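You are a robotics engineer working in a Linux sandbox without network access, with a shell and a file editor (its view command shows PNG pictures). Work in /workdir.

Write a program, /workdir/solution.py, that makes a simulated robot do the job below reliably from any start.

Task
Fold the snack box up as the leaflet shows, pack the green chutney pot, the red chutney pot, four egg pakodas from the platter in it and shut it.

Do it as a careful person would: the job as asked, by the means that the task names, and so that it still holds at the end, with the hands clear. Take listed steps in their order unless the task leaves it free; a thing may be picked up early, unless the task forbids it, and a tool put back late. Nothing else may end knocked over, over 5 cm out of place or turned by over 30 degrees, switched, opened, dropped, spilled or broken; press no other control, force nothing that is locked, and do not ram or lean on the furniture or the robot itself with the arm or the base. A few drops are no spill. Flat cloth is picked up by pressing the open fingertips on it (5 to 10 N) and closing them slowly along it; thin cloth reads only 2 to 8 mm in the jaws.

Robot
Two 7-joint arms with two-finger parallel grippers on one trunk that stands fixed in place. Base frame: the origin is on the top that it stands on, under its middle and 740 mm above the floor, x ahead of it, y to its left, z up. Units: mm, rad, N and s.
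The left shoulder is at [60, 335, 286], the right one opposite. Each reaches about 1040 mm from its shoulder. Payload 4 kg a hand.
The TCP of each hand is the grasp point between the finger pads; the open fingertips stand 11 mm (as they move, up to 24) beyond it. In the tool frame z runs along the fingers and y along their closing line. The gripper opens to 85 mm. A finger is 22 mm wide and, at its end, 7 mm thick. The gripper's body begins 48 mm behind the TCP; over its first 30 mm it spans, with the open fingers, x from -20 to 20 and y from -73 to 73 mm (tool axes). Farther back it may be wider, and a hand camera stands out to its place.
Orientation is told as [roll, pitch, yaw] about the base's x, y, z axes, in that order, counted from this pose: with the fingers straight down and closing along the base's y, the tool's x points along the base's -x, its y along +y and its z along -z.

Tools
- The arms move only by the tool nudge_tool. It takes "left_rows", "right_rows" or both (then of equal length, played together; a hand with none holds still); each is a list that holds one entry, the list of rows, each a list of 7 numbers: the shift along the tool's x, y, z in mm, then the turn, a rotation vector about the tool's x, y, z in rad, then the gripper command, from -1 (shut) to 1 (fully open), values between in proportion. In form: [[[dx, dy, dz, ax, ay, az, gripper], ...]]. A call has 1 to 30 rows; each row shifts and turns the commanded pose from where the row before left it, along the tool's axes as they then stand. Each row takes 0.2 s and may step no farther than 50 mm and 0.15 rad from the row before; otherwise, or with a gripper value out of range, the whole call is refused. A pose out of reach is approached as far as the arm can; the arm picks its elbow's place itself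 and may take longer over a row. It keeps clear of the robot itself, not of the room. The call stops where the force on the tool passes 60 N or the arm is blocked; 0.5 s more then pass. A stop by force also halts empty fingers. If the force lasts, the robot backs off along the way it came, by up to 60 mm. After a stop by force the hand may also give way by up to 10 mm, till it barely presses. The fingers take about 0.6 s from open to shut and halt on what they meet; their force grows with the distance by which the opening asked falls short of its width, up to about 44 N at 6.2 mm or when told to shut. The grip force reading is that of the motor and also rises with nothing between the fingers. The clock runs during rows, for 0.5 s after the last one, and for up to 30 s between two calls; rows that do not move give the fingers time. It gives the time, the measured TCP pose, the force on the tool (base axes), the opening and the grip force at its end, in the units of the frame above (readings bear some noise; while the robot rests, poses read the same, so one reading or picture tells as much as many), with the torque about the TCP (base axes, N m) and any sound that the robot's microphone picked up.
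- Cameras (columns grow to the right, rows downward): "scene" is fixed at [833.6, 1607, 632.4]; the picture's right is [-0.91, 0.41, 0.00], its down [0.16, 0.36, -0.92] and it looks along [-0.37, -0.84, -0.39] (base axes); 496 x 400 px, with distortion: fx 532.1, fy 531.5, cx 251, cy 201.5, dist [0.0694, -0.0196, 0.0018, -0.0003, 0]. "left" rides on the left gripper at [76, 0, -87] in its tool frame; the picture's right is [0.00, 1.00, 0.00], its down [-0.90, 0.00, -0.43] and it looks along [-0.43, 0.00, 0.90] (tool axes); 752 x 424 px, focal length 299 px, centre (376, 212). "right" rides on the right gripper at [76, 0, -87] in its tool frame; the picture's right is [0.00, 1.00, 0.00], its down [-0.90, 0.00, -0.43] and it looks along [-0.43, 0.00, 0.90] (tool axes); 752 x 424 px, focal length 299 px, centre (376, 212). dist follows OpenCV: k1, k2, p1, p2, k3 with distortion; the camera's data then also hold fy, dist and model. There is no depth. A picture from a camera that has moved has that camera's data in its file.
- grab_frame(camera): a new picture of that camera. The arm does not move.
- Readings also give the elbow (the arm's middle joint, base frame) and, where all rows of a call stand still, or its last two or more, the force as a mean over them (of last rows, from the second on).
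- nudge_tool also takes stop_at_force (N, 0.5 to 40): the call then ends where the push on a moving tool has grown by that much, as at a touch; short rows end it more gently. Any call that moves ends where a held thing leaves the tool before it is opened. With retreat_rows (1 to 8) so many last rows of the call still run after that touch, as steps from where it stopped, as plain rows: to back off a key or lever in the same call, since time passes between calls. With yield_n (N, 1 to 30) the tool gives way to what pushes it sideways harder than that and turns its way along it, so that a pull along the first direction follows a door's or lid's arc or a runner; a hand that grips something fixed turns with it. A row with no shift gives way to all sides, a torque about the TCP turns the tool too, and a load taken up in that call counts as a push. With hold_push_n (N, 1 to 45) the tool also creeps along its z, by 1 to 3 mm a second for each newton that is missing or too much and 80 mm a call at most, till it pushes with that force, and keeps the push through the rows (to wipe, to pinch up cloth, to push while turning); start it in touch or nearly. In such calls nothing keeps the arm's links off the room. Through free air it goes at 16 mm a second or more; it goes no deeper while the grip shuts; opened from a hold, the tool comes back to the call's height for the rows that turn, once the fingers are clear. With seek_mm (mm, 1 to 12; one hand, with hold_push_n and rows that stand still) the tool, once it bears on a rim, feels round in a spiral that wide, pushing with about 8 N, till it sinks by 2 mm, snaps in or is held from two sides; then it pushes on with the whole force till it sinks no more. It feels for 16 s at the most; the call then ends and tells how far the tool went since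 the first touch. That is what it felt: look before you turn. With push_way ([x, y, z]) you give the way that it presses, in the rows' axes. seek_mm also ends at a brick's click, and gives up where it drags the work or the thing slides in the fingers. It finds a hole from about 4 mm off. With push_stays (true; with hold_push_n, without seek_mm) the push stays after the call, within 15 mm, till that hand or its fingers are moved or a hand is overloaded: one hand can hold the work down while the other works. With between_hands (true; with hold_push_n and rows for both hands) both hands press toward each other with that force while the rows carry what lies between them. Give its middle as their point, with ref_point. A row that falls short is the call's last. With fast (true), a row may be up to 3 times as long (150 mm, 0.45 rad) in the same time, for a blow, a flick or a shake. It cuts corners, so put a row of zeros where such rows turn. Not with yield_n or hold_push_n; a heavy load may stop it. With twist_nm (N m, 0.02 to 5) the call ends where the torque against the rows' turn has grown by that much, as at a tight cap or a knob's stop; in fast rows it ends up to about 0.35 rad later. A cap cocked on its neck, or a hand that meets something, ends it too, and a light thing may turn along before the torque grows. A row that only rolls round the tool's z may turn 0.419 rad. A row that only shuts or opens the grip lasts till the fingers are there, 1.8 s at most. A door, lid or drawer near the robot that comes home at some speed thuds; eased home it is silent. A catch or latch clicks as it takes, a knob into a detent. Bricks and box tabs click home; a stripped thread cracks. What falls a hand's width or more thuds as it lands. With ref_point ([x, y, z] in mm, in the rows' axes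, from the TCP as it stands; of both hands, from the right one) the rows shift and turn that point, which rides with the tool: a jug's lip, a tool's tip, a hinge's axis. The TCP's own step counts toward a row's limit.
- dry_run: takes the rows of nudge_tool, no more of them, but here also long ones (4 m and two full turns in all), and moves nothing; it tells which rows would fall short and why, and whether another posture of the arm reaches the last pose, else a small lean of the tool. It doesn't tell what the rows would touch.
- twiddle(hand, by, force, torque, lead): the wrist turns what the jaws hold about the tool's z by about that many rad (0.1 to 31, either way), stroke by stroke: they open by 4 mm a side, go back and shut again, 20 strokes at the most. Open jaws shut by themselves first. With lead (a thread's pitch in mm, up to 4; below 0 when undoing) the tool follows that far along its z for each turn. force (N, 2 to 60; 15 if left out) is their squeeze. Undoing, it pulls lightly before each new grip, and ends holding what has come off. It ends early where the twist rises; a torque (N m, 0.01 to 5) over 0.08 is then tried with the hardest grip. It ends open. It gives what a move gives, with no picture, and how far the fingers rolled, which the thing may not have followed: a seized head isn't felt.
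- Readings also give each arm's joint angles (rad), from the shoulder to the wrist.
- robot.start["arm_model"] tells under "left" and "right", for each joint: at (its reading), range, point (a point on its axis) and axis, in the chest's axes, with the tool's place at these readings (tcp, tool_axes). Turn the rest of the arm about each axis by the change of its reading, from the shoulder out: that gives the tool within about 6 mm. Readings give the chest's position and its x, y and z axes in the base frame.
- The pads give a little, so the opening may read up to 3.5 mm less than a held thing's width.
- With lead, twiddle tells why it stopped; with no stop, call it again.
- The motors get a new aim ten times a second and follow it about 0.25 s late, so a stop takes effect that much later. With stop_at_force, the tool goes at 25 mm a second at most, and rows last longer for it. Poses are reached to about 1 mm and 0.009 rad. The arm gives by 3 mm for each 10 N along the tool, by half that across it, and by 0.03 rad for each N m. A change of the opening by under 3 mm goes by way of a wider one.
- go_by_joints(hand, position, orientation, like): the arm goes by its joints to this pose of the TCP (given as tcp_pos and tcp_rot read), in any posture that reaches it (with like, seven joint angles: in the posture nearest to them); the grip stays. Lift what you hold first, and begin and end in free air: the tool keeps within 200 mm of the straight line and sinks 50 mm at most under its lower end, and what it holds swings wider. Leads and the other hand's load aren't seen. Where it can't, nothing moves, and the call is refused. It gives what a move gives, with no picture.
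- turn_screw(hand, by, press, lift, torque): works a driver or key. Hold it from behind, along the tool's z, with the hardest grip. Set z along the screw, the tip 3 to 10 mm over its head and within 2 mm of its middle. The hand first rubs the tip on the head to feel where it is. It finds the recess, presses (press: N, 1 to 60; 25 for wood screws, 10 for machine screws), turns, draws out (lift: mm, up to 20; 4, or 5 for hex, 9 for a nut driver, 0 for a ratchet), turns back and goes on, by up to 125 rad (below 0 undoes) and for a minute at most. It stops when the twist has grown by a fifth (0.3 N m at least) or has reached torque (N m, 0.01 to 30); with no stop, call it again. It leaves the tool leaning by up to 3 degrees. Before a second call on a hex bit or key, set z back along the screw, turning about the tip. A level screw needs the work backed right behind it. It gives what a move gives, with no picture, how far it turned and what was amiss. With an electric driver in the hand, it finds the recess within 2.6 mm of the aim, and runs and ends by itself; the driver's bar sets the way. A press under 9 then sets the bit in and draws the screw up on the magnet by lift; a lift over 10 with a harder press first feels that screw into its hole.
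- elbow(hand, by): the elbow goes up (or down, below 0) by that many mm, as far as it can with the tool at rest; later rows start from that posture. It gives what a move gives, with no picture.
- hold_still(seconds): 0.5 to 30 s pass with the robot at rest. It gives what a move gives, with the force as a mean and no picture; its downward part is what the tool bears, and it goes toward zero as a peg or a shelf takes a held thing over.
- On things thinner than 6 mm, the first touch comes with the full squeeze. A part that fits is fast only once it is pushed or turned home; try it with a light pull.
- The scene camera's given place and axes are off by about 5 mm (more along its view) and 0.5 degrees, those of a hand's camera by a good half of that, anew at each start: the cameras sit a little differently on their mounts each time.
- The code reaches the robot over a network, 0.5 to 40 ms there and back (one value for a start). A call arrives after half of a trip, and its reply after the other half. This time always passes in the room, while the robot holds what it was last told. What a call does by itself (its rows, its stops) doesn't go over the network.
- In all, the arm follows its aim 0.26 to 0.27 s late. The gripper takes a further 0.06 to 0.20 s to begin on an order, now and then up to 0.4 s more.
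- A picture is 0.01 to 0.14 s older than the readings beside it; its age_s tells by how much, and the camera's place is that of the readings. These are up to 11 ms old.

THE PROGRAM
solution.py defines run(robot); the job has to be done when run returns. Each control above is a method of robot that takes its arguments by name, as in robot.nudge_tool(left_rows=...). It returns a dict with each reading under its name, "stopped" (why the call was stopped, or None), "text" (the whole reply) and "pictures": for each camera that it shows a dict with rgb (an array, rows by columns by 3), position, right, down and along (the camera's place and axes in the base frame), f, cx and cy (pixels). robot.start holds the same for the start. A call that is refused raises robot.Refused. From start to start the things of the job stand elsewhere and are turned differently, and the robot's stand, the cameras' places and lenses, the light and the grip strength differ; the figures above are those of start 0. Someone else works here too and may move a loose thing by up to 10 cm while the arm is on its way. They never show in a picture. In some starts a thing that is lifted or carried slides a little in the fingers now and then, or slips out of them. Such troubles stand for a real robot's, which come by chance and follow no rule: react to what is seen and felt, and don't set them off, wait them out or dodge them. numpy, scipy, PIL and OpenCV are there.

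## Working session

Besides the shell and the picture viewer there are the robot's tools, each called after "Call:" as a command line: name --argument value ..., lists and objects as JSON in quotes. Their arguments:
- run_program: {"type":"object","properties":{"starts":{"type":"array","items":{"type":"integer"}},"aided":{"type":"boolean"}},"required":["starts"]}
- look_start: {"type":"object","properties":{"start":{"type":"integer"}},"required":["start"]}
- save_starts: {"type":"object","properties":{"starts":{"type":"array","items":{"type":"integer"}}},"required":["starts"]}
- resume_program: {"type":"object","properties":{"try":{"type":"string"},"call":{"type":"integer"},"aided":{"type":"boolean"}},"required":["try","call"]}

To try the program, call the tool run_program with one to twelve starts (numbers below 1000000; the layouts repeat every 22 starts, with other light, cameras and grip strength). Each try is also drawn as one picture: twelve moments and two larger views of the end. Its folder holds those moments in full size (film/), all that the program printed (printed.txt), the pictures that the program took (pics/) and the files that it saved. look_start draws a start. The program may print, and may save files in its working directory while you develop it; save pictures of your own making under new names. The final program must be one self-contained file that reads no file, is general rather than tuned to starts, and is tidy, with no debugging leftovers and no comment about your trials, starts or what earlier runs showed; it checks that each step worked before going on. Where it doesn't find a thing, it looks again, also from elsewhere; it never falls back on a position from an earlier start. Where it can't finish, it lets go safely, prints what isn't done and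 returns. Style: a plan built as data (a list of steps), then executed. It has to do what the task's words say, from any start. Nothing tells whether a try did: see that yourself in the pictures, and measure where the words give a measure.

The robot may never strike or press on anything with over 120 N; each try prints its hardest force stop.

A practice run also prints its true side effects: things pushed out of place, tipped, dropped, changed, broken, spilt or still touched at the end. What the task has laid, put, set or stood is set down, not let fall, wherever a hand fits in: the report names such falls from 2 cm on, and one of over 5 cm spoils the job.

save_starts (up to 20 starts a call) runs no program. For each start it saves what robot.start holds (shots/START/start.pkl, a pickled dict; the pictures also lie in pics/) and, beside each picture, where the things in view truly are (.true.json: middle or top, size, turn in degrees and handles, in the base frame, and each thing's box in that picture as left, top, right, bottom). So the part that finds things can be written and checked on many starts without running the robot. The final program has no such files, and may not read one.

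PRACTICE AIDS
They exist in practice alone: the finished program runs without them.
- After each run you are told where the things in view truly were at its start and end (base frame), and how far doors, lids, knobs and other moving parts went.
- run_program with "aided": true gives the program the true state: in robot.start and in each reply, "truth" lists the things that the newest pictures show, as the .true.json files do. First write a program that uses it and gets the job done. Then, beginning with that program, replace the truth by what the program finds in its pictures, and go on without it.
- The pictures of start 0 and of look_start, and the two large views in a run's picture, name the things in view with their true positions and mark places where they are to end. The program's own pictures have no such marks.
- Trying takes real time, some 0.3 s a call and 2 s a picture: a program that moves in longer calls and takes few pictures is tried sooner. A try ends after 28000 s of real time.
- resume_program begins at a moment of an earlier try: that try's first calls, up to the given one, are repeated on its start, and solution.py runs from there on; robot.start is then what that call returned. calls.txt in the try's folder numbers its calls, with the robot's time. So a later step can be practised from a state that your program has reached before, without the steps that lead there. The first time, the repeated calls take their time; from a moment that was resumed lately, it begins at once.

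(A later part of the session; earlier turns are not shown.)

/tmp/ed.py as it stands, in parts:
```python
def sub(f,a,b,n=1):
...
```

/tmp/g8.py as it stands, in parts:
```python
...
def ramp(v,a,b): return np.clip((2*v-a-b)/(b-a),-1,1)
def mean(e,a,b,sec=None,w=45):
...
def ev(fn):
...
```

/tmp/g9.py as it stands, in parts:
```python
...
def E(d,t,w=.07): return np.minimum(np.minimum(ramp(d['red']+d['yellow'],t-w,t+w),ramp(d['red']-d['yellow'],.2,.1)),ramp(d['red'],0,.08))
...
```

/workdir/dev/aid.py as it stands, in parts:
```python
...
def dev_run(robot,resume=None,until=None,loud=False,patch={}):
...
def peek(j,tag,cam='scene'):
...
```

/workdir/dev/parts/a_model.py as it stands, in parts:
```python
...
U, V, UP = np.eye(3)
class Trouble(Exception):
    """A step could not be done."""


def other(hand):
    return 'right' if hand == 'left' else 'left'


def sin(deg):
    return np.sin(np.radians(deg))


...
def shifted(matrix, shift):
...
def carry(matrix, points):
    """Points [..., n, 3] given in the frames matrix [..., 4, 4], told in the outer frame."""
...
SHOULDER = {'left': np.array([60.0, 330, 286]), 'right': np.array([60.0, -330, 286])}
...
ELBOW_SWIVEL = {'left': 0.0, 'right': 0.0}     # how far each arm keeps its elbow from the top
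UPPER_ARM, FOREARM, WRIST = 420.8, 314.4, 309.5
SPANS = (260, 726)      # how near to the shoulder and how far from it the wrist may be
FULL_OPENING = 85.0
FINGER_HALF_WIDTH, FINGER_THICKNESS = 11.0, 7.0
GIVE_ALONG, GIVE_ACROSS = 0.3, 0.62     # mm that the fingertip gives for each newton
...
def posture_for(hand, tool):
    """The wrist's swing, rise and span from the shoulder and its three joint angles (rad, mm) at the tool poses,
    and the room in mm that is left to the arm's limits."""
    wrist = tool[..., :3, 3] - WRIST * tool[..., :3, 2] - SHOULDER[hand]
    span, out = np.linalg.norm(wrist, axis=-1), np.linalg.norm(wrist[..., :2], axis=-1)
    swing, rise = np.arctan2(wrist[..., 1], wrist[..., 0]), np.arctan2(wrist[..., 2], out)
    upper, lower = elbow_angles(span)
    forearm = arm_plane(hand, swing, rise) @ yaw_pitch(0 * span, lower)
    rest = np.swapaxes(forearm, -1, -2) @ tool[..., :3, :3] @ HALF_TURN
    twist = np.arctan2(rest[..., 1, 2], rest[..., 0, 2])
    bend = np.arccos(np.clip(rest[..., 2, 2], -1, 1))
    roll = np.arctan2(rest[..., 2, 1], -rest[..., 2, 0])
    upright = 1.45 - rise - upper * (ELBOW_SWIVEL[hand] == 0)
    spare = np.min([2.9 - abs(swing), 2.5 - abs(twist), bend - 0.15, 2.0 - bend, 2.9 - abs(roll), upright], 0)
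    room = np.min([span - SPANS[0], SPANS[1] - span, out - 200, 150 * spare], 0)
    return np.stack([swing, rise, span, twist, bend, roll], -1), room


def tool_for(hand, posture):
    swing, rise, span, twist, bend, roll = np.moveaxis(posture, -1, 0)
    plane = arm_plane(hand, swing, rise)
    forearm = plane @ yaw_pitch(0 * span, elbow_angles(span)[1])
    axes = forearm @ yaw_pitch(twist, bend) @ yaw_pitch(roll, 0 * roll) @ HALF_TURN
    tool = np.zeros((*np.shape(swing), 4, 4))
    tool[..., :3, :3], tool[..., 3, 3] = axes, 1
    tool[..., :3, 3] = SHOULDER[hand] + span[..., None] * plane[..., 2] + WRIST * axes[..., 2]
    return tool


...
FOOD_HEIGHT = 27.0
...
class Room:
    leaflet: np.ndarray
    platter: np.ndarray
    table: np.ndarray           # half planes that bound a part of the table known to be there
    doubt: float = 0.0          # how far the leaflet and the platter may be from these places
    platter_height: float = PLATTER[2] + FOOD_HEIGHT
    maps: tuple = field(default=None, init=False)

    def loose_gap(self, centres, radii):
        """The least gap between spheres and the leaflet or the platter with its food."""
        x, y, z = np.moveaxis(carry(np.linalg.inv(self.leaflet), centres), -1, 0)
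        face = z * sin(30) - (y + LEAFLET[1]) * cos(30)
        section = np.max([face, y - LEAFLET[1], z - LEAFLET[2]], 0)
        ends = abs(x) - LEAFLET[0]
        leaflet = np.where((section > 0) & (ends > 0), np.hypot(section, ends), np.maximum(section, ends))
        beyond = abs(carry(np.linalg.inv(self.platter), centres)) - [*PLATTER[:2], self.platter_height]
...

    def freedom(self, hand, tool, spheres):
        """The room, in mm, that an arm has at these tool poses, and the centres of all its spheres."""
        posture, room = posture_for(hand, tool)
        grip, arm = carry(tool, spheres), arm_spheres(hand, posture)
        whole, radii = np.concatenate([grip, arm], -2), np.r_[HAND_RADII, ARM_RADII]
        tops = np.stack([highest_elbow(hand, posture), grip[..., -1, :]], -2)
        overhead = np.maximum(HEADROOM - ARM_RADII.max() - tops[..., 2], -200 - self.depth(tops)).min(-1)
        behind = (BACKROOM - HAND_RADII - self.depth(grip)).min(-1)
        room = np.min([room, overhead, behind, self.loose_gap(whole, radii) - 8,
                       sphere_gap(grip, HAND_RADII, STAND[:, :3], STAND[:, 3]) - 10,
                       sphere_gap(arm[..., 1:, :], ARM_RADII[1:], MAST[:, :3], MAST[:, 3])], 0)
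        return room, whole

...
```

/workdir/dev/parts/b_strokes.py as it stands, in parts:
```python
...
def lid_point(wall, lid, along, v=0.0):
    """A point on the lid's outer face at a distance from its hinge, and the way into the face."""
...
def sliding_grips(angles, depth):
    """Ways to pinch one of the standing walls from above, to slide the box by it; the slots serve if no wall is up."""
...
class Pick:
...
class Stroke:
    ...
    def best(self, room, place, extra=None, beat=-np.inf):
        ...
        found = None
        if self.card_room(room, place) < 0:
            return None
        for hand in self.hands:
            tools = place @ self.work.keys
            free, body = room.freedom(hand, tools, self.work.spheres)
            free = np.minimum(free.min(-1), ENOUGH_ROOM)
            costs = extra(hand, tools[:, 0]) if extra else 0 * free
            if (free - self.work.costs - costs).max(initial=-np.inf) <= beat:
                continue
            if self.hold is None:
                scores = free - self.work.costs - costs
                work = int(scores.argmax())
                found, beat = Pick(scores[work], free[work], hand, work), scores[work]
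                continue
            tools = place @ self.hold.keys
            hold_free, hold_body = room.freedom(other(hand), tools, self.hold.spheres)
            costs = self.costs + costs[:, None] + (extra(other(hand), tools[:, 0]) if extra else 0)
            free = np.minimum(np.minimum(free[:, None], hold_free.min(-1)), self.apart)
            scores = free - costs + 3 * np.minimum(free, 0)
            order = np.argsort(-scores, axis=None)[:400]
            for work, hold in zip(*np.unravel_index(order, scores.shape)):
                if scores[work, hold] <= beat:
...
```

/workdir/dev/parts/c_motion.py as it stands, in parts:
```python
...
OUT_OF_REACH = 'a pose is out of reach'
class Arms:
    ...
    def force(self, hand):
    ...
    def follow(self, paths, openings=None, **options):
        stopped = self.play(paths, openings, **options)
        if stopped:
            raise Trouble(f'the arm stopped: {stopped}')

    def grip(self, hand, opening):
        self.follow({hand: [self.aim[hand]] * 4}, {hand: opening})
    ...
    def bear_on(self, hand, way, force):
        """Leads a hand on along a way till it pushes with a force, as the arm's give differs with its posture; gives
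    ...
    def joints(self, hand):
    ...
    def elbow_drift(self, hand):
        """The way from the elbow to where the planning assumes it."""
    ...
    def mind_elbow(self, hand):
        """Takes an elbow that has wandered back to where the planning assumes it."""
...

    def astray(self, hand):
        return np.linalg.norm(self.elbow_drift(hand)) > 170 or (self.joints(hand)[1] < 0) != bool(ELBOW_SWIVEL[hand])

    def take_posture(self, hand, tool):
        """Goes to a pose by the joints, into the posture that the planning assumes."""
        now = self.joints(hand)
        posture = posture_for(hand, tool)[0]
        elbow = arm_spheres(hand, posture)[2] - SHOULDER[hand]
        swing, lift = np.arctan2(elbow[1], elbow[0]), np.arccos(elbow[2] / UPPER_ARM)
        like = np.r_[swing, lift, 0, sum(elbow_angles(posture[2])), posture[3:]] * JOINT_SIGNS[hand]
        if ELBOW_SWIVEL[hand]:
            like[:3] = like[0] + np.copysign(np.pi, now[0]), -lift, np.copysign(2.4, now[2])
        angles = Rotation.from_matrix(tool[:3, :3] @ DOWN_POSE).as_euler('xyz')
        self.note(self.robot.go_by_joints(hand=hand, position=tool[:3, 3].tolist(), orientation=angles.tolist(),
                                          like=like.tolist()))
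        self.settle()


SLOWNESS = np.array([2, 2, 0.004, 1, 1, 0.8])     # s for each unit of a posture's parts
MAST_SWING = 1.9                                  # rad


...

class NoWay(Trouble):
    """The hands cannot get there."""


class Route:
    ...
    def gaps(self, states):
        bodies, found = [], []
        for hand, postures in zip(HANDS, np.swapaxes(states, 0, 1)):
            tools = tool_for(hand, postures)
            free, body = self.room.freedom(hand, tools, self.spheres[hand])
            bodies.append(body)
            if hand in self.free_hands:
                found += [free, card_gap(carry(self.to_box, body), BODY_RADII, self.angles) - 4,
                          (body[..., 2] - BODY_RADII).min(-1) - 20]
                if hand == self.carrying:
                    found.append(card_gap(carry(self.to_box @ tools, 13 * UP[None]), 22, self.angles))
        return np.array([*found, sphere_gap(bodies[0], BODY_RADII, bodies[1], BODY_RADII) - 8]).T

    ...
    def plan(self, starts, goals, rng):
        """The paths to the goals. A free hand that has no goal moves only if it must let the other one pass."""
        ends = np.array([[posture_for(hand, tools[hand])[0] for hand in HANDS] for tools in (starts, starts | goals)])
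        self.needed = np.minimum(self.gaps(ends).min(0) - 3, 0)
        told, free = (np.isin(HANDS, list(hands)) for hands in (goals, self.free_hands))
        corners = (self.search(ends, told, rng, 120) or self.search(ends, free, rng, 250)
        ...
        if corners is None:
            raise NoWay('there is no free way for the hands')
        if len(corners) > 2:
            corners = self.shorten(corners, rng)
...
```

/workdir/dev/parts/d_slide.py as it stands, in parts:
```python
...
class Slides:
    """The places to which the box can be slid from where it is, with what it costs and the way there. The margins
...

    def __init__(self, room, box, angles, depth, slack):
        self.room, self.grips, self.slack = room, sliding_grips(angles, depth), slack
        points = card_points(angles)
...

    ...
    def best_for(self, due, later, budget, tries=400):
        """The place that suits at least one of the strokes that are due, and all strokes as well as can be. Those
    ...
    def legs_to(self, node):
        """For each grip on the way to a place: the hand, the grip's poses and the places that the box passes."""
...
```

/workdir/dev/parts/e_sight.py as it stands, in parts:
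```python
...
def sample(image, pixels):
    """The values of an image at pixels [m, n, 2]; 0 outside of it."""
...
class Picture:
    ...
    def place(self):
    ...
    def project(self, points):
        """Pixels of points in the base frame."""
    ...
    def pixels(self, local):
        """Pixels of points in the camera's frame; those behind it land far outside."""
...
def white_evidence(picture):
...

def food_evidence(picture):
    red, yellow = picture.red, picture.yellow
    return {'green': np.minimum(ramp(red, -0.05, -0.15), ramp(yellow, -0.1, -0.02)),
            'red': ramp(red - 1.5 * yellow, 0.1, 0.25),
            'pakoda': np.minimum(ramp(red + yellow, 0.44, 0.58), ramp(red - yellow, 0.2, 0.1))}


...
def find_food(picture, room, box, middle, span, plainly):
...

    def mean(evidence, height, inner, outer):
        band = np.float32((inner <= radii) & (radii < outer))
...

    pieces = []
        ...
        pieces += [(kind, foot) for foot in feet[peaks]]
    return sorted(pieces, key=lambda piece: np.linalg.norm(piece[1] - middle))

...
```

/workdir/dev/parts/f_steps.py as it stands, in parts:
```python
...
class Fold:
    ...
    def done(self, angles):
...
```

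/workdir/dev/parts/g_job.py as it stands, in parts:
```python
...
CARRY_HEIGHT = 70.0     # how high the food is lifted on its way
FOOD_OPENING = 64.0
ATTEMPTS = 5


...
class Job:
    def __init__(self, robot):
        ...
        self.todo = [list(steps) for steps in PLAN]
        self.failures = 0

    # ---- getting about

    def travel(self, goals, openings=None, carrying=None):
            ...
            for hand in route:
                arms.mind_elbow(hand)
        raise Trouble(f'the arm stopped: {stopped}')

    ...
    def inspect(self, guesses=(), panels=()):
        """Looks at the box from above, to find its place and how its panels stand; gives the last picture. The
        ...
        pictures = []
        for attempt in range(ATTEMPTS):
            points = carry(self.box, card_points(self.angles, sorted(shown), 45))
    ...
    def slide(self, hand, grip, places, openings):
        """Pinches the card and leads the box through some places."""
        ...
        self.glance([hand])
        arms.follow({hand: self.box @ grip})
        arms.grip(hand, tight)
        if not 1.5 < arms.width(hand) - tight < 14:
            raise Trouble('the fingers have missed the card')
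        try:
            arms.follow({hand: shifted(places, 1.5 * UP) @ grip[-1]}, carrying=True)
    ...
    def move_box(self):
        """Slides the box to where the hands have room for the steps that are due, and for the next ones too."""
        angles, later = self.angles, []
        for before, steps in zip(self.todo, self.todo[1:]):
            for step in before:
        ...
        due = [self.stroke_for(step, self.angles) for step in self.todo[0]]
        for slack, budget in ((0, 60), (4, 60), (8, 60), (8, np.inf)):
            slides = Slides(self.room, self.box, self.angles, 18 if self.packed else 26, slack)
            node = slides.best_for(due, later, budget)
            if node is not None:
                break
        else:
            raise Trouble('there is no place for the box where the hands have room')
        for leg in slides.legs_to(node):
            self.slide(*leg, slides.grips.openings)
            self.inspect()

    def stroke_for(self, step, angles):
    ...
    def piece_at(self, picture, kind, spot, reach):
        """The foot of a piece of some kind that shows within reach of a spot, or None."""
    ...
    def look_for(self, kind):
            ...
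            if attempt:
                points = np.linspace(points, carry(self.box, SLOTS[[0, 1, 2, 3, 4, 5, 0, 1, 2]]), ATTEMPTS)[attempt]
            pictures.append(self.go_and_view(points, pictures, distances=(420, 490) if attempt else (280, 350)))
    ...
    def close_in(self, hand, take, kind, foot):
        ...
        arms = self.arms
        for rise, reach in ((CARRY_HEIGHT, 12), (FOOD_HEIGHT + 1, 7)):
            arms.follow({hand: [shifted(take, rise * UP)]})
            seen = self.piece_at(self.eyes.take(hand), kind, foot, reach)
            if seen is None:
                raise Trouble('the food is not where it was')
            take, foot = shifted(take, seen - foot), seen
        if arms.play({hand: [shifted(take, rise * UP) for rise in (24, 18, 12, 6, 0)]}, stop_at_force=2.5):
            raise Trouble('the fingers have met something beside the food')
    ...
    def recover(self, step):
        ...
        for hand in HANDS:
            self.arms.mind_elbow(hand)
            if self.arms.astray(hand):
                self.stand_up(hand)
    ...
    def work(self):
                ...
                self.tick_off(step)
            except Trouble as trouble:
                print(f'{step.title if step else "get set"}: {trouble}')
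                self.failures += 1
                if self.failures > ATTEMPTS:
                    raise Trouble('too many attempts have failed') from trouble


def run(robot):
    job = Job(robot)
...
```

```bash
cd /workdir; cat > /tmp/g10.py <<'E'
exec(open('/tmp/g9.py').read().split("for f in(multi")[0])
def mk(a,b,s,T=(.42,.51,.6,.69)):
    def f(d):
        t=ramp(cv2.GaussianBlur(d['fine'],(0,0),s),a,b)
        return np.max([(mean(e,0,19)-mean(e,21,28))/2 for e in (np.minimum(E(d,x),t) for x in T)],0)
    f.__name__=str((a,b,s,T)); return f
for a in((.01,.03,2),(.005,.02,2),(.01,.025,1.3),(.005,.03,2,(.4,.5,.6,.7,.8))): ev(mk(*a))
print(np.percentile([np.percentile(d['fine'][d['fine']>0],30) for d in D],[0,10,50,90,100])*100)
E
python /tmp/g10.py
```

```text
(0.01, 0.03, 2, (0.42, 0.51, 0.6, 0.69)) [(0.27, '6/27/p401_'), (0.34, '6/16/p479_'), (0.38, '6/16/p645_'), (0.41, '4/12/p415_')]
   wide 319 true [0.   0.   0.66 0.75 0.79] err [ 2.    3.35  5.35 14.  ] false [0.26 0.34 0.41]
   high 118 true [0.42 0.52 0.53 0.64 0.73] err [2.12 3.35 4.5  5.41] false [0. 0. 0.]
   low 47 true [0.41 0.43 0.44 0.52 0.63] err [ 3.    7.65 11.61 12.9 ] false [0.   0.02 0.03]
(0.005, 0.02, 2, (0.42, 0.51, 0.6, 0.69)) [(0.41, '6/16/p669_'), (0.41, '6/25/p441_'), (0.41, '6/25/p479_'), (0.47, '6/16/p645_')]
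   wide 319 true [0.   0.   0.6  0.75 0.79] err [ 2.    3.35  5.35 14.  ] false [0.35 0.41 0.47]
   high 118 true [0.42 0.48 0.51 0.67 0.75] err [2.12 3.35 4.62 7.5 ] false [0. 0. 0.]
   low 47 true [0.   0.38 0.42 0.48 0.67] err [ 3.35  8.38 12.09 14.  ] false [0.   0.02 0.41]
(0.01, 0.025, 1.3, (0.42, 0.51, 0.6, 0.69)) [(0.32, '6/25/p441_'), (0.32, '6/25/p479_'), (0.39, '4/12/p415_'), (0.45, '6/16/p645_')]
   wide 319 true [0.   0.   0.66 0.75 0.79] err [ 2.    3.35  5.35 14.  ] false [0.28 0.32 0.45]
   high 118 true [0.42 0.53 0.54 0.64 0.74] err [2.12 3.35 4.5  5.41] false [0. 0. 0.]
   low 47 true [0.4  0.41 0.45 0.53 0.64] err [ 3.    7.82 10.82 12.9 ] false [0.   0.02 0.03]
(0.005, 0.03, 2, (0.4, 0.5, 0.6, 0.7, 0.8)) [(0.33, '6/25/p403_'), (0.37, '6/16/p645_'), (0.38, '6/16/p479_'), (0.44, '4/12/p415_')]
   wide 319 true [0.   0.   0.62 0.74 0.79] err [ 2.    3.5   5.15 14.  ] false [0.29 0.37 0.44]
   high 118 true [0.47 0.49 0.54 0.67 0.73] err [2.12 3.35 4.74 5.41] false [0. 0. 0.]
   low 47 true [0.41 0.41 0.43 0.49 0.63] err [ 3.35  8.38 12.09 12.9 ] false [0.   0.   0.03]
[0.24 0.33 0.44 0.74 0.99]
```

```bash
cd /workdir; sed -n 434,541p dev/parts/e_sight.py; cat /tmp/ed.py; grep -h -B6 "missed\|LT[0-9]*[lr]" runs/076_start10/log.txt | grep "w5[3-9] g[12]\|w72\|w7[0-3] " | head -12 | cut -c1-120; grep -c . runs/076_start10/printed.txt; cut -c1-150 runs/076_start10/printed.txt | head; grep -h -A3 " w7[1-3] g[0-9] " runs/076_start{12,19}/log.txt | cut -c1-110 | grep -v elbo | head -30
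```

```text
def find_room(pictures, box, leaflet, doubt):
    """The room round the flat blank, with the leaflet near a given place; None if it is not well seen."""
    patterns = room_patterns(clear_views(pictures, card_polygons(box, {})))
    leaflet, leaflet_fit = hunt(patterns['leaflet'], flat_place(leaflet), *NEARBY)
    platter, platter_fit = hunt(patterns['platter'], *ANYWHERE)
    table = find_table(clear_views(pictures, card_polygons(box, {}), leaflet_polygons(leaflet)), box[:3, 3])
    wall = [*leaflet[:2, 1], -leaflet[:3, 1] @ leaflet[:3, 3] - BACKROOM]
    return Room(leaflet, platter, np.vstack([table, wall]), doubt) if min(leaflet_fit, platter_fit) > 0.3 else None


def survey(pictures):
    """The flat blank's place and the room round it, or None."""
    grid, votes = wood_votes(clear_views(pictures), 0)
    wood = grid[ndimage.binary_opening(votes > 0.1, iterations=4), :2]
    if not len(wood):
        return None
    table = Room(None, None, ConvexHull(wood).equations)

    def on_wood(places):
        return table.on_table(places[:, None, :3, 3]) > 10

    def readable(places):
        reader = carry(np.linalg.inv(places), box[None, :3, 3])[:, 0]
        return (reader[:, 1] < -LEAFLET[1] - 80) & on_wood(places)

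    options, solids = [], []
    for _ in range(2):      # the leaflet may pass for the blank, so the second best gets a try too
        blank = pattern_views(clear_views(pictures, *solids), white_evidence, card_pattern(2000 * UP, {}))
        box, fit = hunt(blank, *ANYWHERE, on_wood)
        solids = [card_polygons(box, {})]
        leaflet, leaflet_fit = hunt(room_patterns(clear_views(pictures, *solids))['leaflet'], *ANYWHERE, readable)
        options.append((fit + leaflet_fit, box, leaflet))
    fit, box, leaflet = max(options, key=lambda option: option[0])
    room = find_room(pictures, box, leaflet, 30)
    return (box, room) if room and fit > 0.8 else None


def track_room(picture, room, box, angles):
    """The room with the leaflet or the platter at a new place, if one of them has plainly been moved."""
    for name, views in room_patterns(clear_views([picture], card_polygons(box, angles))).items():
        before = flat_place(getattr(room, name))
        place, fit = hunt(views, before, *NEARBY)
        if fit > max(hunt(views, before, (8, 8, 2), (4, 4, 1))[1] + 0.15, 0.6):
            room = replace(room, **{name: place})
    return room


def place_box(views, box, angles, panels=()):
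    """The box's place and angles, if it stands near where it did and is folded much like this."""
    rough = box
    for _ in range(2):
        patterns = [pattern_views([view], white_evidence,
                                  card_pattern((np.linalg.inv(rough) @ view[0].place)[:3, 3], angles))[0] for view in views]
        rough = hunt(patterns, flat_place(rough), *NEARBY)[0]
    states = [fit_edges(views, start, angles, (14, 8, 4, 3), panels) for start in (box, rough)]
    return max(states, key=lambda state: edge_score(views, *state))


def find_box(pictures, room, box, guesses, panels):
    """The box's place and angles, from guesses that may be far off for some panels. None if the hands' cameras do
    not see the box well, or if the first of these panels might as well stand otherwise."""
    views, states = clear_views(pictures, leaflet_polygons(room.leaflet)), []
    for angles in guesses:
        place, angles = place_box(views, box, angles, panels[:1])
        for name in panels:
            angles = sweep_panel(views, place, angles, name)
        fixed = LOCKED if angles.get('front wall', 0) > 78 else {}
        loose = [name for name, angle in angles.items() if angle and name not in fixed]
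        states.append(fit_edges(views, place, angles | fixed, (8, 5, 3, 3), loose))
    place, angles = max(states, key=lambda state: edge_score(views, *state))
    for name in panels[:1]:
        rivals = [rival for rival in states + [(place, trial) for trial in swept_angles(angles, name)[::2]]
                  if abs(rival[1].get(name, 0) - angles.get(name, 0)) > 20]
        if edge_score(views, place, angles) < max(edge_score(views, *rival) for rival in rivals) + 2:
            return None
    return (place, angles) if well_seen([view for view in views if view[0].camera in HANDS], place, angles, 25) else None


def track_box(pictures, room, box, angles):
    """The box's place, which is far from where it was only if the pictures speak plainly for that."""
    views = clear_views(pictures, leaflet_polygons(room.leaflet))
    near = fit_edges(views, box, angles, (6, 4, 3), leeway=1.0)[0]
    far = place_box(views, box, angles)[0]
    if edge_score(views, far, angles) > edge_score(views, near, angles) + 7 and well_seen(views, far, angles, 20):
        return far
    return near if well_seen(views, near, angles, 20) else box


def search_box(pictures, room, box, guesses):
    """The place of a box that may be far from where it was, and turned any way."""
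    views, states = clear_views(pictures, leaflet_polygons(room.leaflet)), []
    for angles in guesses:
        pattern = card_pattern(2000 * UP, angles)
        rough = hunt(pattern_views(views, white_evidence, pattern), flat_place(box), *AROUND)[0]
        states += [place_box(views, start, angles) for start in (box, rough, rough @ flat_pose(0, 0, 180))]
    place, angles = max(states, key=lambda state: edge_score(views, *state))
    return place if well_seen(views, place, angles, 20) else box


def calibrate(pictures, room, box, leeway):
    """Fits a camera's mount, and the blank's place with some leeway, to its pictures; gives that place, or None if
    they do not all agree with it."""
    views = clear_views(pictures, leaflet_polygons(room.leaflet))
    pictures[0].mounts[pictures[0].camera] = np.eye(4)
    place = fit_edges(views, box, {}, (14, 8, 4, 3, 3), camera=pictures[0].camera, leeway=leeway)[0]
    return place if all(well_seen([view], place, {}, 5) for view in views) else None


def sub(f,a,b,n=1):
    s=open(f).read(); assert s.count(a)>=1,(f,a); open(f,'w').write(s.replace(a,b,n))
A='dev/parts/a_model.py'; B='dev/parts/b_strokes.py'; C='dev/parts/c_motion.py'; D='dev/parts/d_slide.py'; E='dev/parts/e_sight.py'; F='dev/parts/f_steps.py'; G='dev/parts/g_job.py'; AID='dev/aid.py'
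#34 t73 nudg9 | L 78,-1,78 F-0,0,-1 w72 g0 de23 | R -94,-262,170 F1,-0,-0 w85 g0 de2 
#37 t75 nudg6 | L 77,-2,8 F-0,1,7 w73 g1 de21 
#45 t94 nudg6 | L 75,1,78 F0,0,-0 w72 g0 de19 | R -126,-273,169 F-0,0,1 w85 g0 de11 
#48 t97 nudg6 | L 75,-0,7 F-0,-0,0 w72 g0 de18 
#49 t98 nudg4 | L 74,-1,7 F1,1,7 w58 g18 de22 
#50 t103 nudg19 | L 63,-44,8 F2,1,9 w58 g18 de7 
#51 t106 nudg14 | L 48,-61,9 F0,0,4 w53 g1 de10 LT14l
#82 t154 elbo0 | L 26,151,2 F-4,21,7 w0 g28 de52 | R 27,-48,5 F-6,-7,39 w54 g14 de11  left hand OOR: row 1
#83 t159 nudg24 | L 25,64,26 F-2,12,22 w0 g28 de33 | R 28,-49,5 F-5,-7,40 w54 g14 de11 
#84 t160 nudg1 | L 25,61,22 F1,8,24 w0 g27 de31 | R 28,-49,5 F-5,-8,40 w54 g14 de11 
#85 t160 nudg1 | L 25,59,17 F-3,11,27 w0 g28 de36 | R 28,-49,5 F-6,-7,39 w54 g15 de11 
#86 t169 hold0 | L 25,59,17 F-2,12,28 w0 g27 de34 | R 28,-49,5 F-5,-7,40 w54 g14 de11 
11
get set: the arm stopped: stopped in row 8 (left hand): the held thing left the tool; the commanded pose is now the measured one
get set: the arm stopped: stopped in row 14 (left hand): the held thing left the tool; the commanded pose is now the measured one
#244 t428 nudg18 | L 73,20,47 F3,2,4 w39 g28 de42 | R -45,-32,6 F-2,-1,3 w0 g28 de22 stopped in row 14 (left hand): the force on the tool passed its l
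roll the inner wall down till its tabs click: the arm stopped: stopped in row 14 (left hand): the force on the tool passed its limit at 64 N (the read
#408 t700 nudg6 | R -257,-0,9 F-1,-0,1 w50 g0 de6 stopped in row 6 (right hand): the arm was blocked
#409 t703 nudg6 | R -258,-1,9 F0,-0,4 w50 g0 de9 stopped in row 6 (right hand): the arm was blocked
get set: there is no free way for the hands
#451 t781 nudg6 | R -2,1,9 F0,0,2 w51 g0 de8 stopped in row 6 (right hand): the arm was blocked
shut the lid with its flaps inside: the flap has not gone in
The box is folded, packed and shut.
#28 t61 nudg4 | R -20,-28,126 F-0,0,0 w72 g0 de7 
#29 t62 nudg4 | R 47,-17,99 F-0,0,1 w72 g0 de20 
#30 t63 nudg3 | R 98,1,78 F-0,-0,-1 w72 g0 de32 
#33 t65 nudg6 | R 96,-0,8 F-0,-1,3 w72 g1 de24 
#34 t68 nudg4 | R 99,-0,9 F-1,-2,8 w54 g2 de26 
#35 t69 nudg1 | L 113,-114,264 F0,0,-0 w85 g0 de29 
#36 t70 nudg2 | R 99,-0,71 F1,0,0 w53 g0 de22 
--
#42 t87 nudg6 | L 212,25,115 F1,0,0 w72 g0 de17 | R -152,-117,181 F-0,-0,0 w53 g0 de29 
#43 t88 nudg3 | L 78,2,77 F-0,0,1 w72 g0 de43 | R -200,-169,161 F-1,-0,-0 w53 g0 de42 
#46 t90 nudg6 | L 77,1,6 F1,1,8 w73 g2 de52 
#47 t92 nudg4 | L 78,-0,6 F1,-0,18 w58 g13 de53 
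#48 t96 nudg18 | L 27,-53,7 F5,2,16 w58 g12 de72 
#50 t99 nudg5 | L 78,2,27 F-1,0,1 w71 g0 de49 
#51 t102 nudg11 | L 147,529,163 F-0,-0,0 w71 g0 de41 | R -52,-0,228 F0,-0,-0 w53 g0 de9 
@53 move 260,321,4:  t102 [218s]
#54 t107 nudg6 | L 146,171,114 F-0,-0,0 w50 g0 de40 | R -13,-100,129 F0,-0,0 w0 g23 de11 
#55 t108 nudg4 | L 29,23,75 F1,0,0 w50 g0 de24 | R 23,-156,73 F-1,0,1 w0 g23 de31 
--
#32 t71 nudg5 | L 101,9,89 F-1,-0,-1 w72 g0 de55 | R -176,-210,170 F0,1,-0 w85 g0 de18 
#34 t72 nudg1 | L 77,-2,79 F-0,-0,-0 w72 g0 de57 | R -203,-243,170 F-1,-0,-1 w85 g0 de14 
#38 t75 nudg6 | L 75,-2,10 F-0,0,0 w72 g0 de47 
#39 t77 nudg4 | L 74,-1,8 F1,2,5 w55 g4 de46 
#40 t79 nudg12 | L 89,-61,8 F0,-0,2 w53 g0 de36 LT10l
#41 t80 nudg2 | L 70,1,75 F0,0,0 w53 g0 de32 
```

```bash
cd /workdir; cp -r dev/parts dev/old/parts_076; cat > /tmp/e1.py <<'E'
exec(open('/tmp/ed.py').read())
sub(A,'''    """A step could not be done."""
''','''    """A step could not be done."""


class Stuck(Trouble):
    """Hands could not get to or past some poses."""

    def __init__(self, reason, tools):
        super().__init__(reason)
        self.tools = tools
''')
sub(A,'''SPANS = (260, 726)      # how near to the shoulder and how far from it the wrist may be
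''','''SPANS = (260, 726)      # how near to the shoulder and how far from it the wrist may be
MAST_SWING = 1.9        # rad; beyond this an arm is behind the mast
''')
sub(C,'''SLOWNESS = np.array([2, 2, 0.004, 1, 1, 0.8])     # s for each unit of a posture's parts
MAST_SWING = 1.9                                  # rad
''','''SLOWNESS = np.array([2, 2, 0.004, 1, 1, 0.8])     # s for each unit of a posture's parts
''')
sub(A,'''    upright = 1.45 - rise - upper * (ELBOW_SWIVEL[hand] == 0)
    spare = np.min([2.9 - abs(swing), 2.5 - abs(twist), bend - 0.15, 2.0 - bend, 2.9 - abs(roll), upright], 0)
''','''    if ELBOW_SWIVEL[hand]:
        shoulder = np.minimum(1.45 - rise, MAST_SWING + np.sign(SHOULDER[hand][1]) * swing)
    else:
        shoulder = 1.45 - rise - upper
    spare = np.min([2.9 - abs(swing), 2.5 - abs(twist), bend - 0.15, 2.0 - bend, 2.9 - abs(roll), shoulder], 0)
''')
sub(A,'''def tool_for(hand, posture):''','''def joint_room(hand, paths):
    """The room that is left to the arm's limits all along some paths. The wrist cannot roll through its end."""
    postures, room = posture_for(hand, paths)
    return np.where(abs(np.diff(postures[..., 5])).max(-1, initial=0) < 2, room.min(-1), -99)


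def tool_for(hand, posture):''')
sub(A,'''    maps: tuple = field(default=None, init=False)
''','''    shunned: list = field(default_factory=list)     # hands, with places of their wrists at which they got stuck
    maps: tuple = field(default=None, init=False)
''')
sub(A,'''    def freedom(self, hand, tool, spheres):''','''    def freedom(self, hand, tool, spheres, passing=False):''')
sub(A,'''        room = np.min([room, overhead, behind, self.loose_gap(whole, radii) - 8,
''','''        shunned = [np.linalg.norm(grip[..., -1, :] - wrist, axis=-1) - 50
                   for who, wrist in self.shunned if who == hand and not passing]
        room = np.min([room, overhead, behind, *shunned, self.loose_gap(whole, radii) - 8,
''')
sub(C,'''self.room.freedom(hand, tools, self.spheres[hand])''','''self.room.freedom(hand, tools, self.spheres[hand], passing=True)''')
sub(C,'''class NoWay(Trouble):
    """The hands cannot get there."""
''','''class NoWay(Stuck):
    """No free way to the goals has been found."""
''')
sub(C,'''NoWay('there is no free way for the hands')''','''NoWay('there is no free way for the hands', goals)''')
sub(C,'''        if stopped:
            raise Trouble(f'the arm stopped: {stopped}')

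    def grip''','''        if stopped == OUT_OF_REACH or 'blocked' in (stopped or ''):
            raise Stuck(f'the arm stopped: {stopped}', {hand: self.tool(hand) for hand in paths})
        if stopped:
            raise Trouble(f'the arm stopped: {stopped}')

    def grip''')
sub(G,'''                arms.mind_elbow(hand)
        raise Trouble(f'the arm stopped: {stopped}')''','''                arms.mind_elbow(hand)
        raise Stuck(f'the arm stopped: {stopped}', goals if stopped == OUT_OF_REACH else {})''')
sub(C,'''    def astray(self, hand):
        return np.linalg.norm(self.elbow_drift(hand)) > 170 or (self.joints(hand)[1] < 0) != bool(ELBOW_SWIVEL[hand])''','''    def astray(self, hand, limit=170):
        flipped = (self.joints(hand)[1] < 0) != bool(ELBOW_SWIVEL[hand])
        return flipped or np.linalg.norm(self.elbow_drift(hand)) > limit''')
sub(G,'''            self.arms.mind_elbow(hand)
            if self.arms.astray(hand):''','''            self.arms.mind_elbow(hand)
            if self.arms.astray(hand, 170 if self.failures < 2 else 110):''')
sub(B,'''            if (free - self.work.costs - costs).max(initial=-np.inf) <= beat:
                continue
''','''            if (free - self.work.costs - costs).max(initial=-np.inf) <= beat:
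                continue
            fair = free > -10
            free[fair] = np.minimum(free[fair], joint_room(hand, place @ self.work.paths[fair]))
''')
sub(B,'''                found, beat = Pick(scores[work], free[work], hand, work), scores[work]
                continue''','''                if scores[work] > beat:
                    found, beat = Pick(scores[work], free[work], hand, work), scores[work]
                continue''')
sub(G,'''                print(f'{step.title if step else "get set"}: {trouble}')
                self.failures += 1
                if self.failures > ATTEMPTS:
''','''                print(f'{step.title if step else "get set"}: {trouble}')
                self.failures += 1
                if isinstance(trouble, Stuck) and ready:
                    self.room.shunned += [(hand, carry(tool, -WRIST * UP[None])[0])
                                          for hand, tool in trouble.tools.items()]
                if self.failures > ATTEMPTS:
''')
sub(G,'''            except Trouble as trouble:
                print(f'{step''','''            except (Trouble, self.arms.robot.Refused) as trouble:
                print(f'{step''')
sub(G,'''        self.failures = 0
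        if isinstance(step, Pack):''','''        self.failures = 0
        self.room.shunned.clear()
        if isinstance(step, Pack):''')
sub(G,'''ATTEMPTS = 5
''','''LOOKS = 5               # at a thing that does not show
ATTEMPTS = 8            # at a step
''')
s=open(G).read(); s=s.replace('for attempt in range(ATTEMPTS)','for attempt in range(LOOKS)').replace('2]]), ATTEMPTS)[attempt]','2]]), LOOKS)[attempt]'); open(G,'w').write(s)
# slides without grips
sub(D,'''    def __init__(self, room, box, angles, depth, slack):
        self.room, self.grips, self.slack = room, sliding_grips(angles, depth), slack''','''    def __init__(self, room, box, angles, grips, slack):
        self.room, self.grips, self.slack = room, grips, slack''')
sub(G,'''        """Slides the box to where the hands have room for the steps that are due, and for the next ones too."""
        angles, later = self.angles, []
''','''        """Slides the box to where the hands have room for the steps that are due, and for the next ones too. It
        stays if it offers no grip or if there is no such place."""
        angles, later = self.angles, []
        grips = sliding_grips(angles, 18 if self.packed else 26)
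''')
sub(G,'''        for slack, budget in ((0, 60), (4, 60), (8, 60), (8, np.inf)):
            slides = Slides(self.room, self.box, self.angles, 18 if self.packed else 26, slack)
            node = slides.best_for(due, later, budget)
            if node is not None:
                break
        else:
            raise Trouble('there is no place for the box where the hands have room')
        for leg in slides.legs_to(node):
            self.slide(*leg, slides.grips.openings)
            self.inspect()
''','''        for slack, budget in ((0, 60), (4, 60), (8, 60), (8, np.inf)) if len(grips.costs) else ():
            slides = Slides(self.room, self.box, self.angles, grips, slack)
            node = slides.best_for(due, later, budget)
            if node is not None:
                for leg in slides.legs_to(node):
                    self.slide(*leg, grips.openings)
                    self.inspect()
                return
''')
# slot grip: press in
sub(G,'''        arms.follow({hand: self.box @ grip})
        arms.grip(hand, tight)
''','''        arms.follow({hand: self.box @ grip})
        if tight:       # the fingertips have to stay down in the slots
            grip = shifted(grip, arms.bear_on(hand, -UP, 10))
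        arms.grip(hand, tight)
''')
# food
sub(E,'''def food_evidence(picture):
    red, yellow = picture.red, picture.yellow
    return {'green': np.minimum(ramp(red, -0.05, -0.15), ramp(yellow, -0.1, -0.02)),
            'red': ramp(red - 1.5 * yellow, 0.1, 0.25),
            'pakoda': np.minimum(ramp(red + yellow, 0.44, 0.58), ramp(red - yellow, 0.2, 0.1))}
''','''def label_evidence(picture):
    red, yellow = picture.red, picture.yellow
    return {'green': np.minimum(ramp(red, -0.05, -0.15), ramp(yellow, -0.1, -0.02)),
            'red': ramp(red - 1.5 * yellow, 0.1, 0.25)}


def batter_evidence(picture, pixels):
    """For several depths of brown, as the light differs from spot to spot: where rough batter shows at pixels."""
    red, yellow = sample(picture.red, pixels), sample(picture.yellow, pixels)
    grain = sample(abs(picture.light - cv2.GaussianBlur(picture.light, (0, 0), 2.5)), pixels)
    fried = np.min([ramp(cv2.GaussianBlur(grain, (0, 0), 2), 0.01, 0.03), ramp(red - yellow, 0.2, 0.1),
                    ramp(red, 0, 0.08)], 0)
    return [np.minimum(fried, ramp(red + yellow, depth - 0.07, depth + 0.07)) for depth in (0.4, 0.5, 0.6, 0.7, 0.8)]
''')
s=open(E).read(); a=s.index("    def mean(evidence, height, inner, outer):"); b=s.index("    return sorted(pieces, key")
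s=s[:a]+'''    def mean(evidence, inner, outer):
        band = np.float32((inner <= radii) & (radii < outer))
        return cv2.filter2D(evidence, -1, band / band.sum())

    tops = picture.project(feet + FOOD_HEIGHT * UP)
    rims = mean(sample(white_evidence(picture), tops), 18, 22)
    fits = {kind: (mean(sample(label, tops), 0, 16) + rims) / 2 for kind, label in label_evidence(picture).items()}
    fits['pakoda'] = np.max([(mean(batter, 0, 19) - mean(batter, 21, 28)) / 2
                             for batter in batter_evidence(picture, picture.project(feet + 14 * UP))], 0)
    pieces = []
    for kind, fit in fits.items():
        peaks = (fit == ndimage.maximum_filter(fit, 31)) & (fit > (0.55 if plainly or kind != 'pakoda' else 0.3))
        pieces += [(kind, foot) for foot in feet[peaks]]
'''+s[b:]; open(E,'w').write(s)
sub(G,'''        for rise, reach in ((CARRY_HEIGHT, 12), (FOOD_HEIGHT + 1, 7)):
            arms.follow({hand: [shifted(take, rise * UP)]})
            seen = self.piece_at(self.eyes.take(hand), kind, foot, reach)
            if seen is None:
                raise Trouble('the food is not where it was')
            take, foot = shifted(take, seen - foot), seen
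''','''        for rise in (CARRY_HEIGHT, FOOD_HEIGHT + 1):
            arms.follow({hand: [shifted(take, rise * UP)]})
            seen = self.piece_at(self.eyes.take(hand), kind, foot, 15)
            if seen is None:
                raise Trouble('the food is not where it was')
            if rise == CARRY_HEIGHT or kind != 'pakoda':        # a pakoda's middle is hard to tell from close by
                take, foot = shifted(take, seen - foot), seen
''')
E
python /tmp/e1.py && grep -n food_evidence dev/parts/* ; (OMP_NUM_THREADS=1 python dev/fres.py 076_start20:278 076_start1:340 > /tmp/fr.txt 2>&1 &) ; OMP_NUM_THREADS=1 python /tmp/g5.py; cat /tmp/fr.txt
```

```text
12 p418 ('low', True) 9; 12 p465 ('low', True) 7; 16 p525 ('low', True) 7; 16 p543 ('low', True) 7; 16 p559 ('low', True) 8; 16 p575 ('low', True) 8; 16 p651 ('low', True) 12; 16 p669 ('low', True) 12; 16 p701 ('low', True) 10; 16 p720 ('low', True) 11; 16 p736 ('low', True) 8; 30 p455 ('low', True) 7; 
('high', False) 20 [1.1 1.2 1.4 1.4]
('low', False) 20 [1.1 1.4 1.4 1.4]
('box', False) 20 [1.1 1.5 2.5 2.5]
('high', True) 48 [2.2 3.9 5.2 5.3]
('low', True) 47 [ 2.7  6.6 10.8 11.9]
('box', True) 38 [1.4 2.7 4.  4.7]
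```

```bash
cd /workdir; cat > solution.py <<'E'
exec(open('/workdir/dev/aid.py').read())
TUCKING[:3]=[(70,140,72),(70,118,72),(64,75,64)]
def tuck(j, pusher, bearing, start, end):
    arms, lid = j.arms, TUCKING[0][0]
    origin, inward = lid_point(89, lid, 118)
    peek(j,'before')
    for i,tool in enumerate(np.linspace(start, end, 13)[1:]):
        push = -arms.force(pusher) @ j.box[:3, :3] @ inward
        lid -= 0.25 * max(push - 4, 0)
        shift = j.box[:3, :3] @ (lid_point(89, lid, 118)[0] - origin)
        arms.follow({pusher: [shifted(bearing, shift)], other(pusher): [tool]})
        if i%3==2: peek(j,i)
def run(robot):
    dev_run(robot,resume=('076_start30',491),loud=True,patch=dict(tuck=tuck,recover=lambda j,s:(_ for _ in ()).throw(SystemExit)))
E
sed -i 's/recover=lambda j,s:(_ for _ in ()).throw(SystemExit)/recover=stop/; s/^def run(robot):/def stop(j,s): j.failures=99; peek(j,"end"); raise Trouble("dev stop")\ndef run(robot):/' solution.py; cat /tmp/fr.txt; (OMP_NUM_THREADS=1 python dev/fake.py 0 1 2 3 4 5 6 7 8 9 10 11 12 13 14 15 16 17 18 19 20 21 > /tmp/fake1.txt 2>&1 &)
```

```text
(no output)
```

Call:
resume_program --try "076_start30" --call 491 --aided true

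```text
start 30: the program ran to its end; ended at 835 s after 44 calls; force stops 0; side effects: none; picture: runs/077_start30/film.png
truly, at the start (base frame, mm): snack box middle [266.0, 394.0, 2.0], turned 112.0 degrees; green chutney pot middle [663.0, 569.0, 26.0], turned -129.0 degrees; snack box inside top [264.0, 394.0, 3.0], turned 112.0 degrees; red chutney pot middle [614.0, 508.0, 26.0], turned -129.0 degrees; egg pakoda middle [490.0, 610.0, 25.0], turned 121.0 degrees; egg pakoda middle [598.0, 622.0, 25.0], turned -169.0 degrees; egg pakoda middle [540.0, 670.0, 25.0], turned 51.0 degrees; egg pakoda middle [549.0, 562.0, 25.0], turned -99.0 degrees; snack box right front ear middle [334.0, 542.0, 2.0], turned to -0.0 degrees (shut 90.0, open 0.0); snack box inner wall middle [431.0, 459.0, 2.0], turned to -0.0 degrees (shut 90.0, open 0.0); snack box wall top middle [403.0, 449.0, 2.0], turned to -0.0 degrees (shut 90.0, open 0.0); snack box front wall middle [376.0, 438.0, 2.0], turned to -0.0 degrees (shut 90.0, open 0.0); platter middle [578.0, 588.0, 6.0], turned -129.0 degrees; snack box right side middle [224.0, 499.0, 2.0], turned to 0.0 degrees (shut 90.0, open 0.0); snack box leaflet middle [442.0, 99.0, 133.0], turned -145.0 degrees; snack box left front ear middle [416.0, 332.0, 2.0], turned to -0.0 degrees (shut 90.0, open 0.0)
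truly, at the end (base frame, mm): snack box inside top [345.0, 460.0, 3.0], turned 8.0 degrees; snack box leaflet middle [442.0, 99.0, 133.0], turned -145.0 degrees; snack box lid middle [344.0, 465.0, 52.0], turned to 93.9 degrees (shut 90.0, open 0.0); snack box wall top middle [359.0, 371.0, 55.0], turned to 79.8 degrees (shut 90.0, open 0.0); snack box right lid wing middle [426.0, 474.0, 31.0], turned to 89.6 degrees (shut 90.0, open 0.0); snack box right side middle [431.0, 471.0, 28.0], turned to 89.6 degrees (shut 90.0, open 0.0); snack box inner wall middle [358.0, 374.0, 30.0], turned to 99.6 degrees (shut 90.0, open 0.0); snack box lid flap middle [357.0, 379.0, 28.0], turned to 85.6 degrees (shut 90.0, open 0.0); snack box front wall middle [359.0, 367.0, 28.0], turned to 89.6 degrees (shut 90.0, open 0.0); snack box left lid wing middle [264.0, 450.0, 31.0], turned to 90.2 degrees (shut 90.0, open 0.0); snack box left side middle [260.0, 445.0, 28.0], turned to 89.6 degrees (shut 90.0, open 0.0); snack box back wall middle [332.0, 550.0, 28.0], turned to 87.7 degrees (shut 90.0, open 0.0); platter middle [579.0, 589.0, 6.0], turned -130.0 degrees
truly, parts that move: snack box right front ear turns from 90 (shut) to 0 (open) degrees: -0 at the start, -68.1 to 142.1 on the way, 89.9 at the end; snack box inner wall turns from 90 (shut) to 0 (open) degrees: -0 at the start, -0 to 153.9 on the way, 99.6 at the end; snack box wall top turns from 90 (shut) to 0 (open) degrees: -0 at the start, -0 to 84.2 on the way, 79.8 at the end; snack box front wall turns from 90 (shut) to 0 (open) degrees: -0 at the start, -0 to 94.8 on the way, 89.6 at the end; snack box right side turns from 90 (shut) to 0 (open) degrees: 0 at the start, 0 to 157.7 on the way, 89.6 at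 the end; snack box left front ear turns from 90 (shut) to 0 (open) degrees: -0 at the start, -76.5 to 148.4 on the way, 89.6 at the end; snack box left back ear turns from 90 (shut) to 0 (open) degrees: 0 at the start, -76.5 to 141.6 on the way, 83.7 at the end; snack box left side turns from 90 (shut) to 0 (open) degrees: -0 at the start, -0 to 160.4 on the way, 89.6 at the end
293,14,191 F1,-0,0 w0 g32 de16 | R 201,-56,171 F0,0,-0 w0 g29 de15 
#498 t791 nudg4 | L -337,7,143 F-0,1,0 w0 g32 de51 | R 113,-33,96 F0,-0,-0 w0 g29 de100 
#499 t792 elbo0 | R 114,-33,96 F0,1,1 w0 g29 de9 
#500 t793 nudg1 | L -349,4,131 F-1,-0,-1 w0 g33 de55 | R 94,-30,78 F0,1,-0 w0 g29 de30 
#504 t795 nudg3 | R 93,-30,55 F1,-1,3 w0 g30 de30 
#505 t796 nudg6 | R 95,-29,54 F1,-3,20 w0 g30 de25 
#506 t802 nudg27 | L -0,-3,126 F-1,-0,-0 w0 g30 de30 | R 95,-29,54 F2,-3,21 w0 g30 de25 
#507 t803 nudg1 | R 99,-28,57 F0,-0,-1 w0 g29 de31 
#508 t806 nudg10 | L 17,-0,100 F1,-0,0 w0 g30 de28 | R 131,-31,70 F-1,-0,0 w0 g28 de44 
  ~before: l68 lf52 wt80 fw90 iw99 lwg90 rwg90 lw89 rw89 bw90 d-0,1,0.2
#510 t807 nudg1 | L 17,-0,100 F1,-2,1 w0 g30 de28 | R 127,-31,69 F-1,-1,-0 w0 g29 de46 
#511 t807 nudg1 | L 17,-0,100 F-0,-0,2 w0 g30 de28 | R 123,-32,69 F-0,-1,-0 w0 g29 de43 
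#512 t808 nudg1 | L 17,-0,100 F0,-1,1 w0 g30 de28 | R 120,-32,69 F0,0,0 w0 g28 de44 
  ~2:  d-0,1,0.2
#514 t809 nudg1 | L 17,-0,100 F0,-0,1 w0 g30 de28 | R 116,-31,69 F0,0,-1 w0 g29 de44 
#515 t810 nudg1 | L 16,-0,100 F-1,0,1 w0 g30 de28 | R 113,-32,67 F2,-1,-1 w0 g30 de43 
#516 t810 nudg1 | L 15,0,101 F-4,1,2 w0 g30 de33 | R 110,-31,65 F3,-1,0 w0 g30 de43 
  ~5: lf59 d-1,2,0.4
#518 t811 nudg1 | L 15,1,102 F-4,-1,5 w0 g30 de33 | R 106,-30,63 F4,-2,0 w0 g30 de44 
#519 t812 nudg1 | L 14,1,103 F-3,0,4 w0 g30 de29 | R 103,-30,62 F5,-1,0 w0 g30 de42 
#520 t813 nudg1 | L 14,1,104 F-4,0,5 w0 g30 de30 | R 99,-30,61 F4,-1,-0 w0 g30 de41 
  ~8: lf77 bw89 d-1,2,0.3
#522 t813 nudg1 | L 14,1,105 F-4,-0,4 w0 g30 de30 | R 95,-30,62 F4,1,1 w0 g30 de43 
#523 t814 nudg1 | L 14,1,104 F-3,0,3 w0 g30 de33 | R 90,-30,62 F3,-1,-0 w0 g30 de38 
#524 t815 nudg1 | L 14,1,104 F-3,1,4 w0 g30 de32 | R 87,-30,62 F2,-0,-0 w0 g30 de39 
  ~11: lf98 d-1,2,0.2
#526 t818 nudg12 | L 26,-0,61 F0,1,1 w0 g30 de31 | R 147,-31,79 F1,-1,-0 w0 g29 de46 
#527 t819 nudg1 | L 25,-0,56 F2,2,2 w0 g33 de27 
#528 t827 hold0 | L 25,-1,56 F1,-0,1 w0 g30 de27 | R 147,-31,79 F-0,-1,0 w0 g29 de46 
#529 t828 nudg3 | L 24,-0,107 F1,-0,-1 w0 g32 de30 
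#530 t831 nudg6 | L 30,29,228 F1,-1,0 w0 g33 de115 | R 293,52,210 F0,0,1 w0 g29 de29 
#531 t833 elbo0 | L 29,29,227 F-0,0,0 w0 g33 de54  left hand OOR: row 1
#532 t834 nudg1 | L 27,36,254 F0,-0,1 w0 g32 de65 | R 324,64,233 F0,0,1 w0 g28 de27 
#533 t835 elbo0 | L 26,37,253 F1,-0,0 w0 g32 de54  left hand OOR: row 1
The box is folded, packed and shut.
@535 l: lfe90 lbe94/84 rfe90 rbe92 lf90/86 l94 [t835, 1476s]
```

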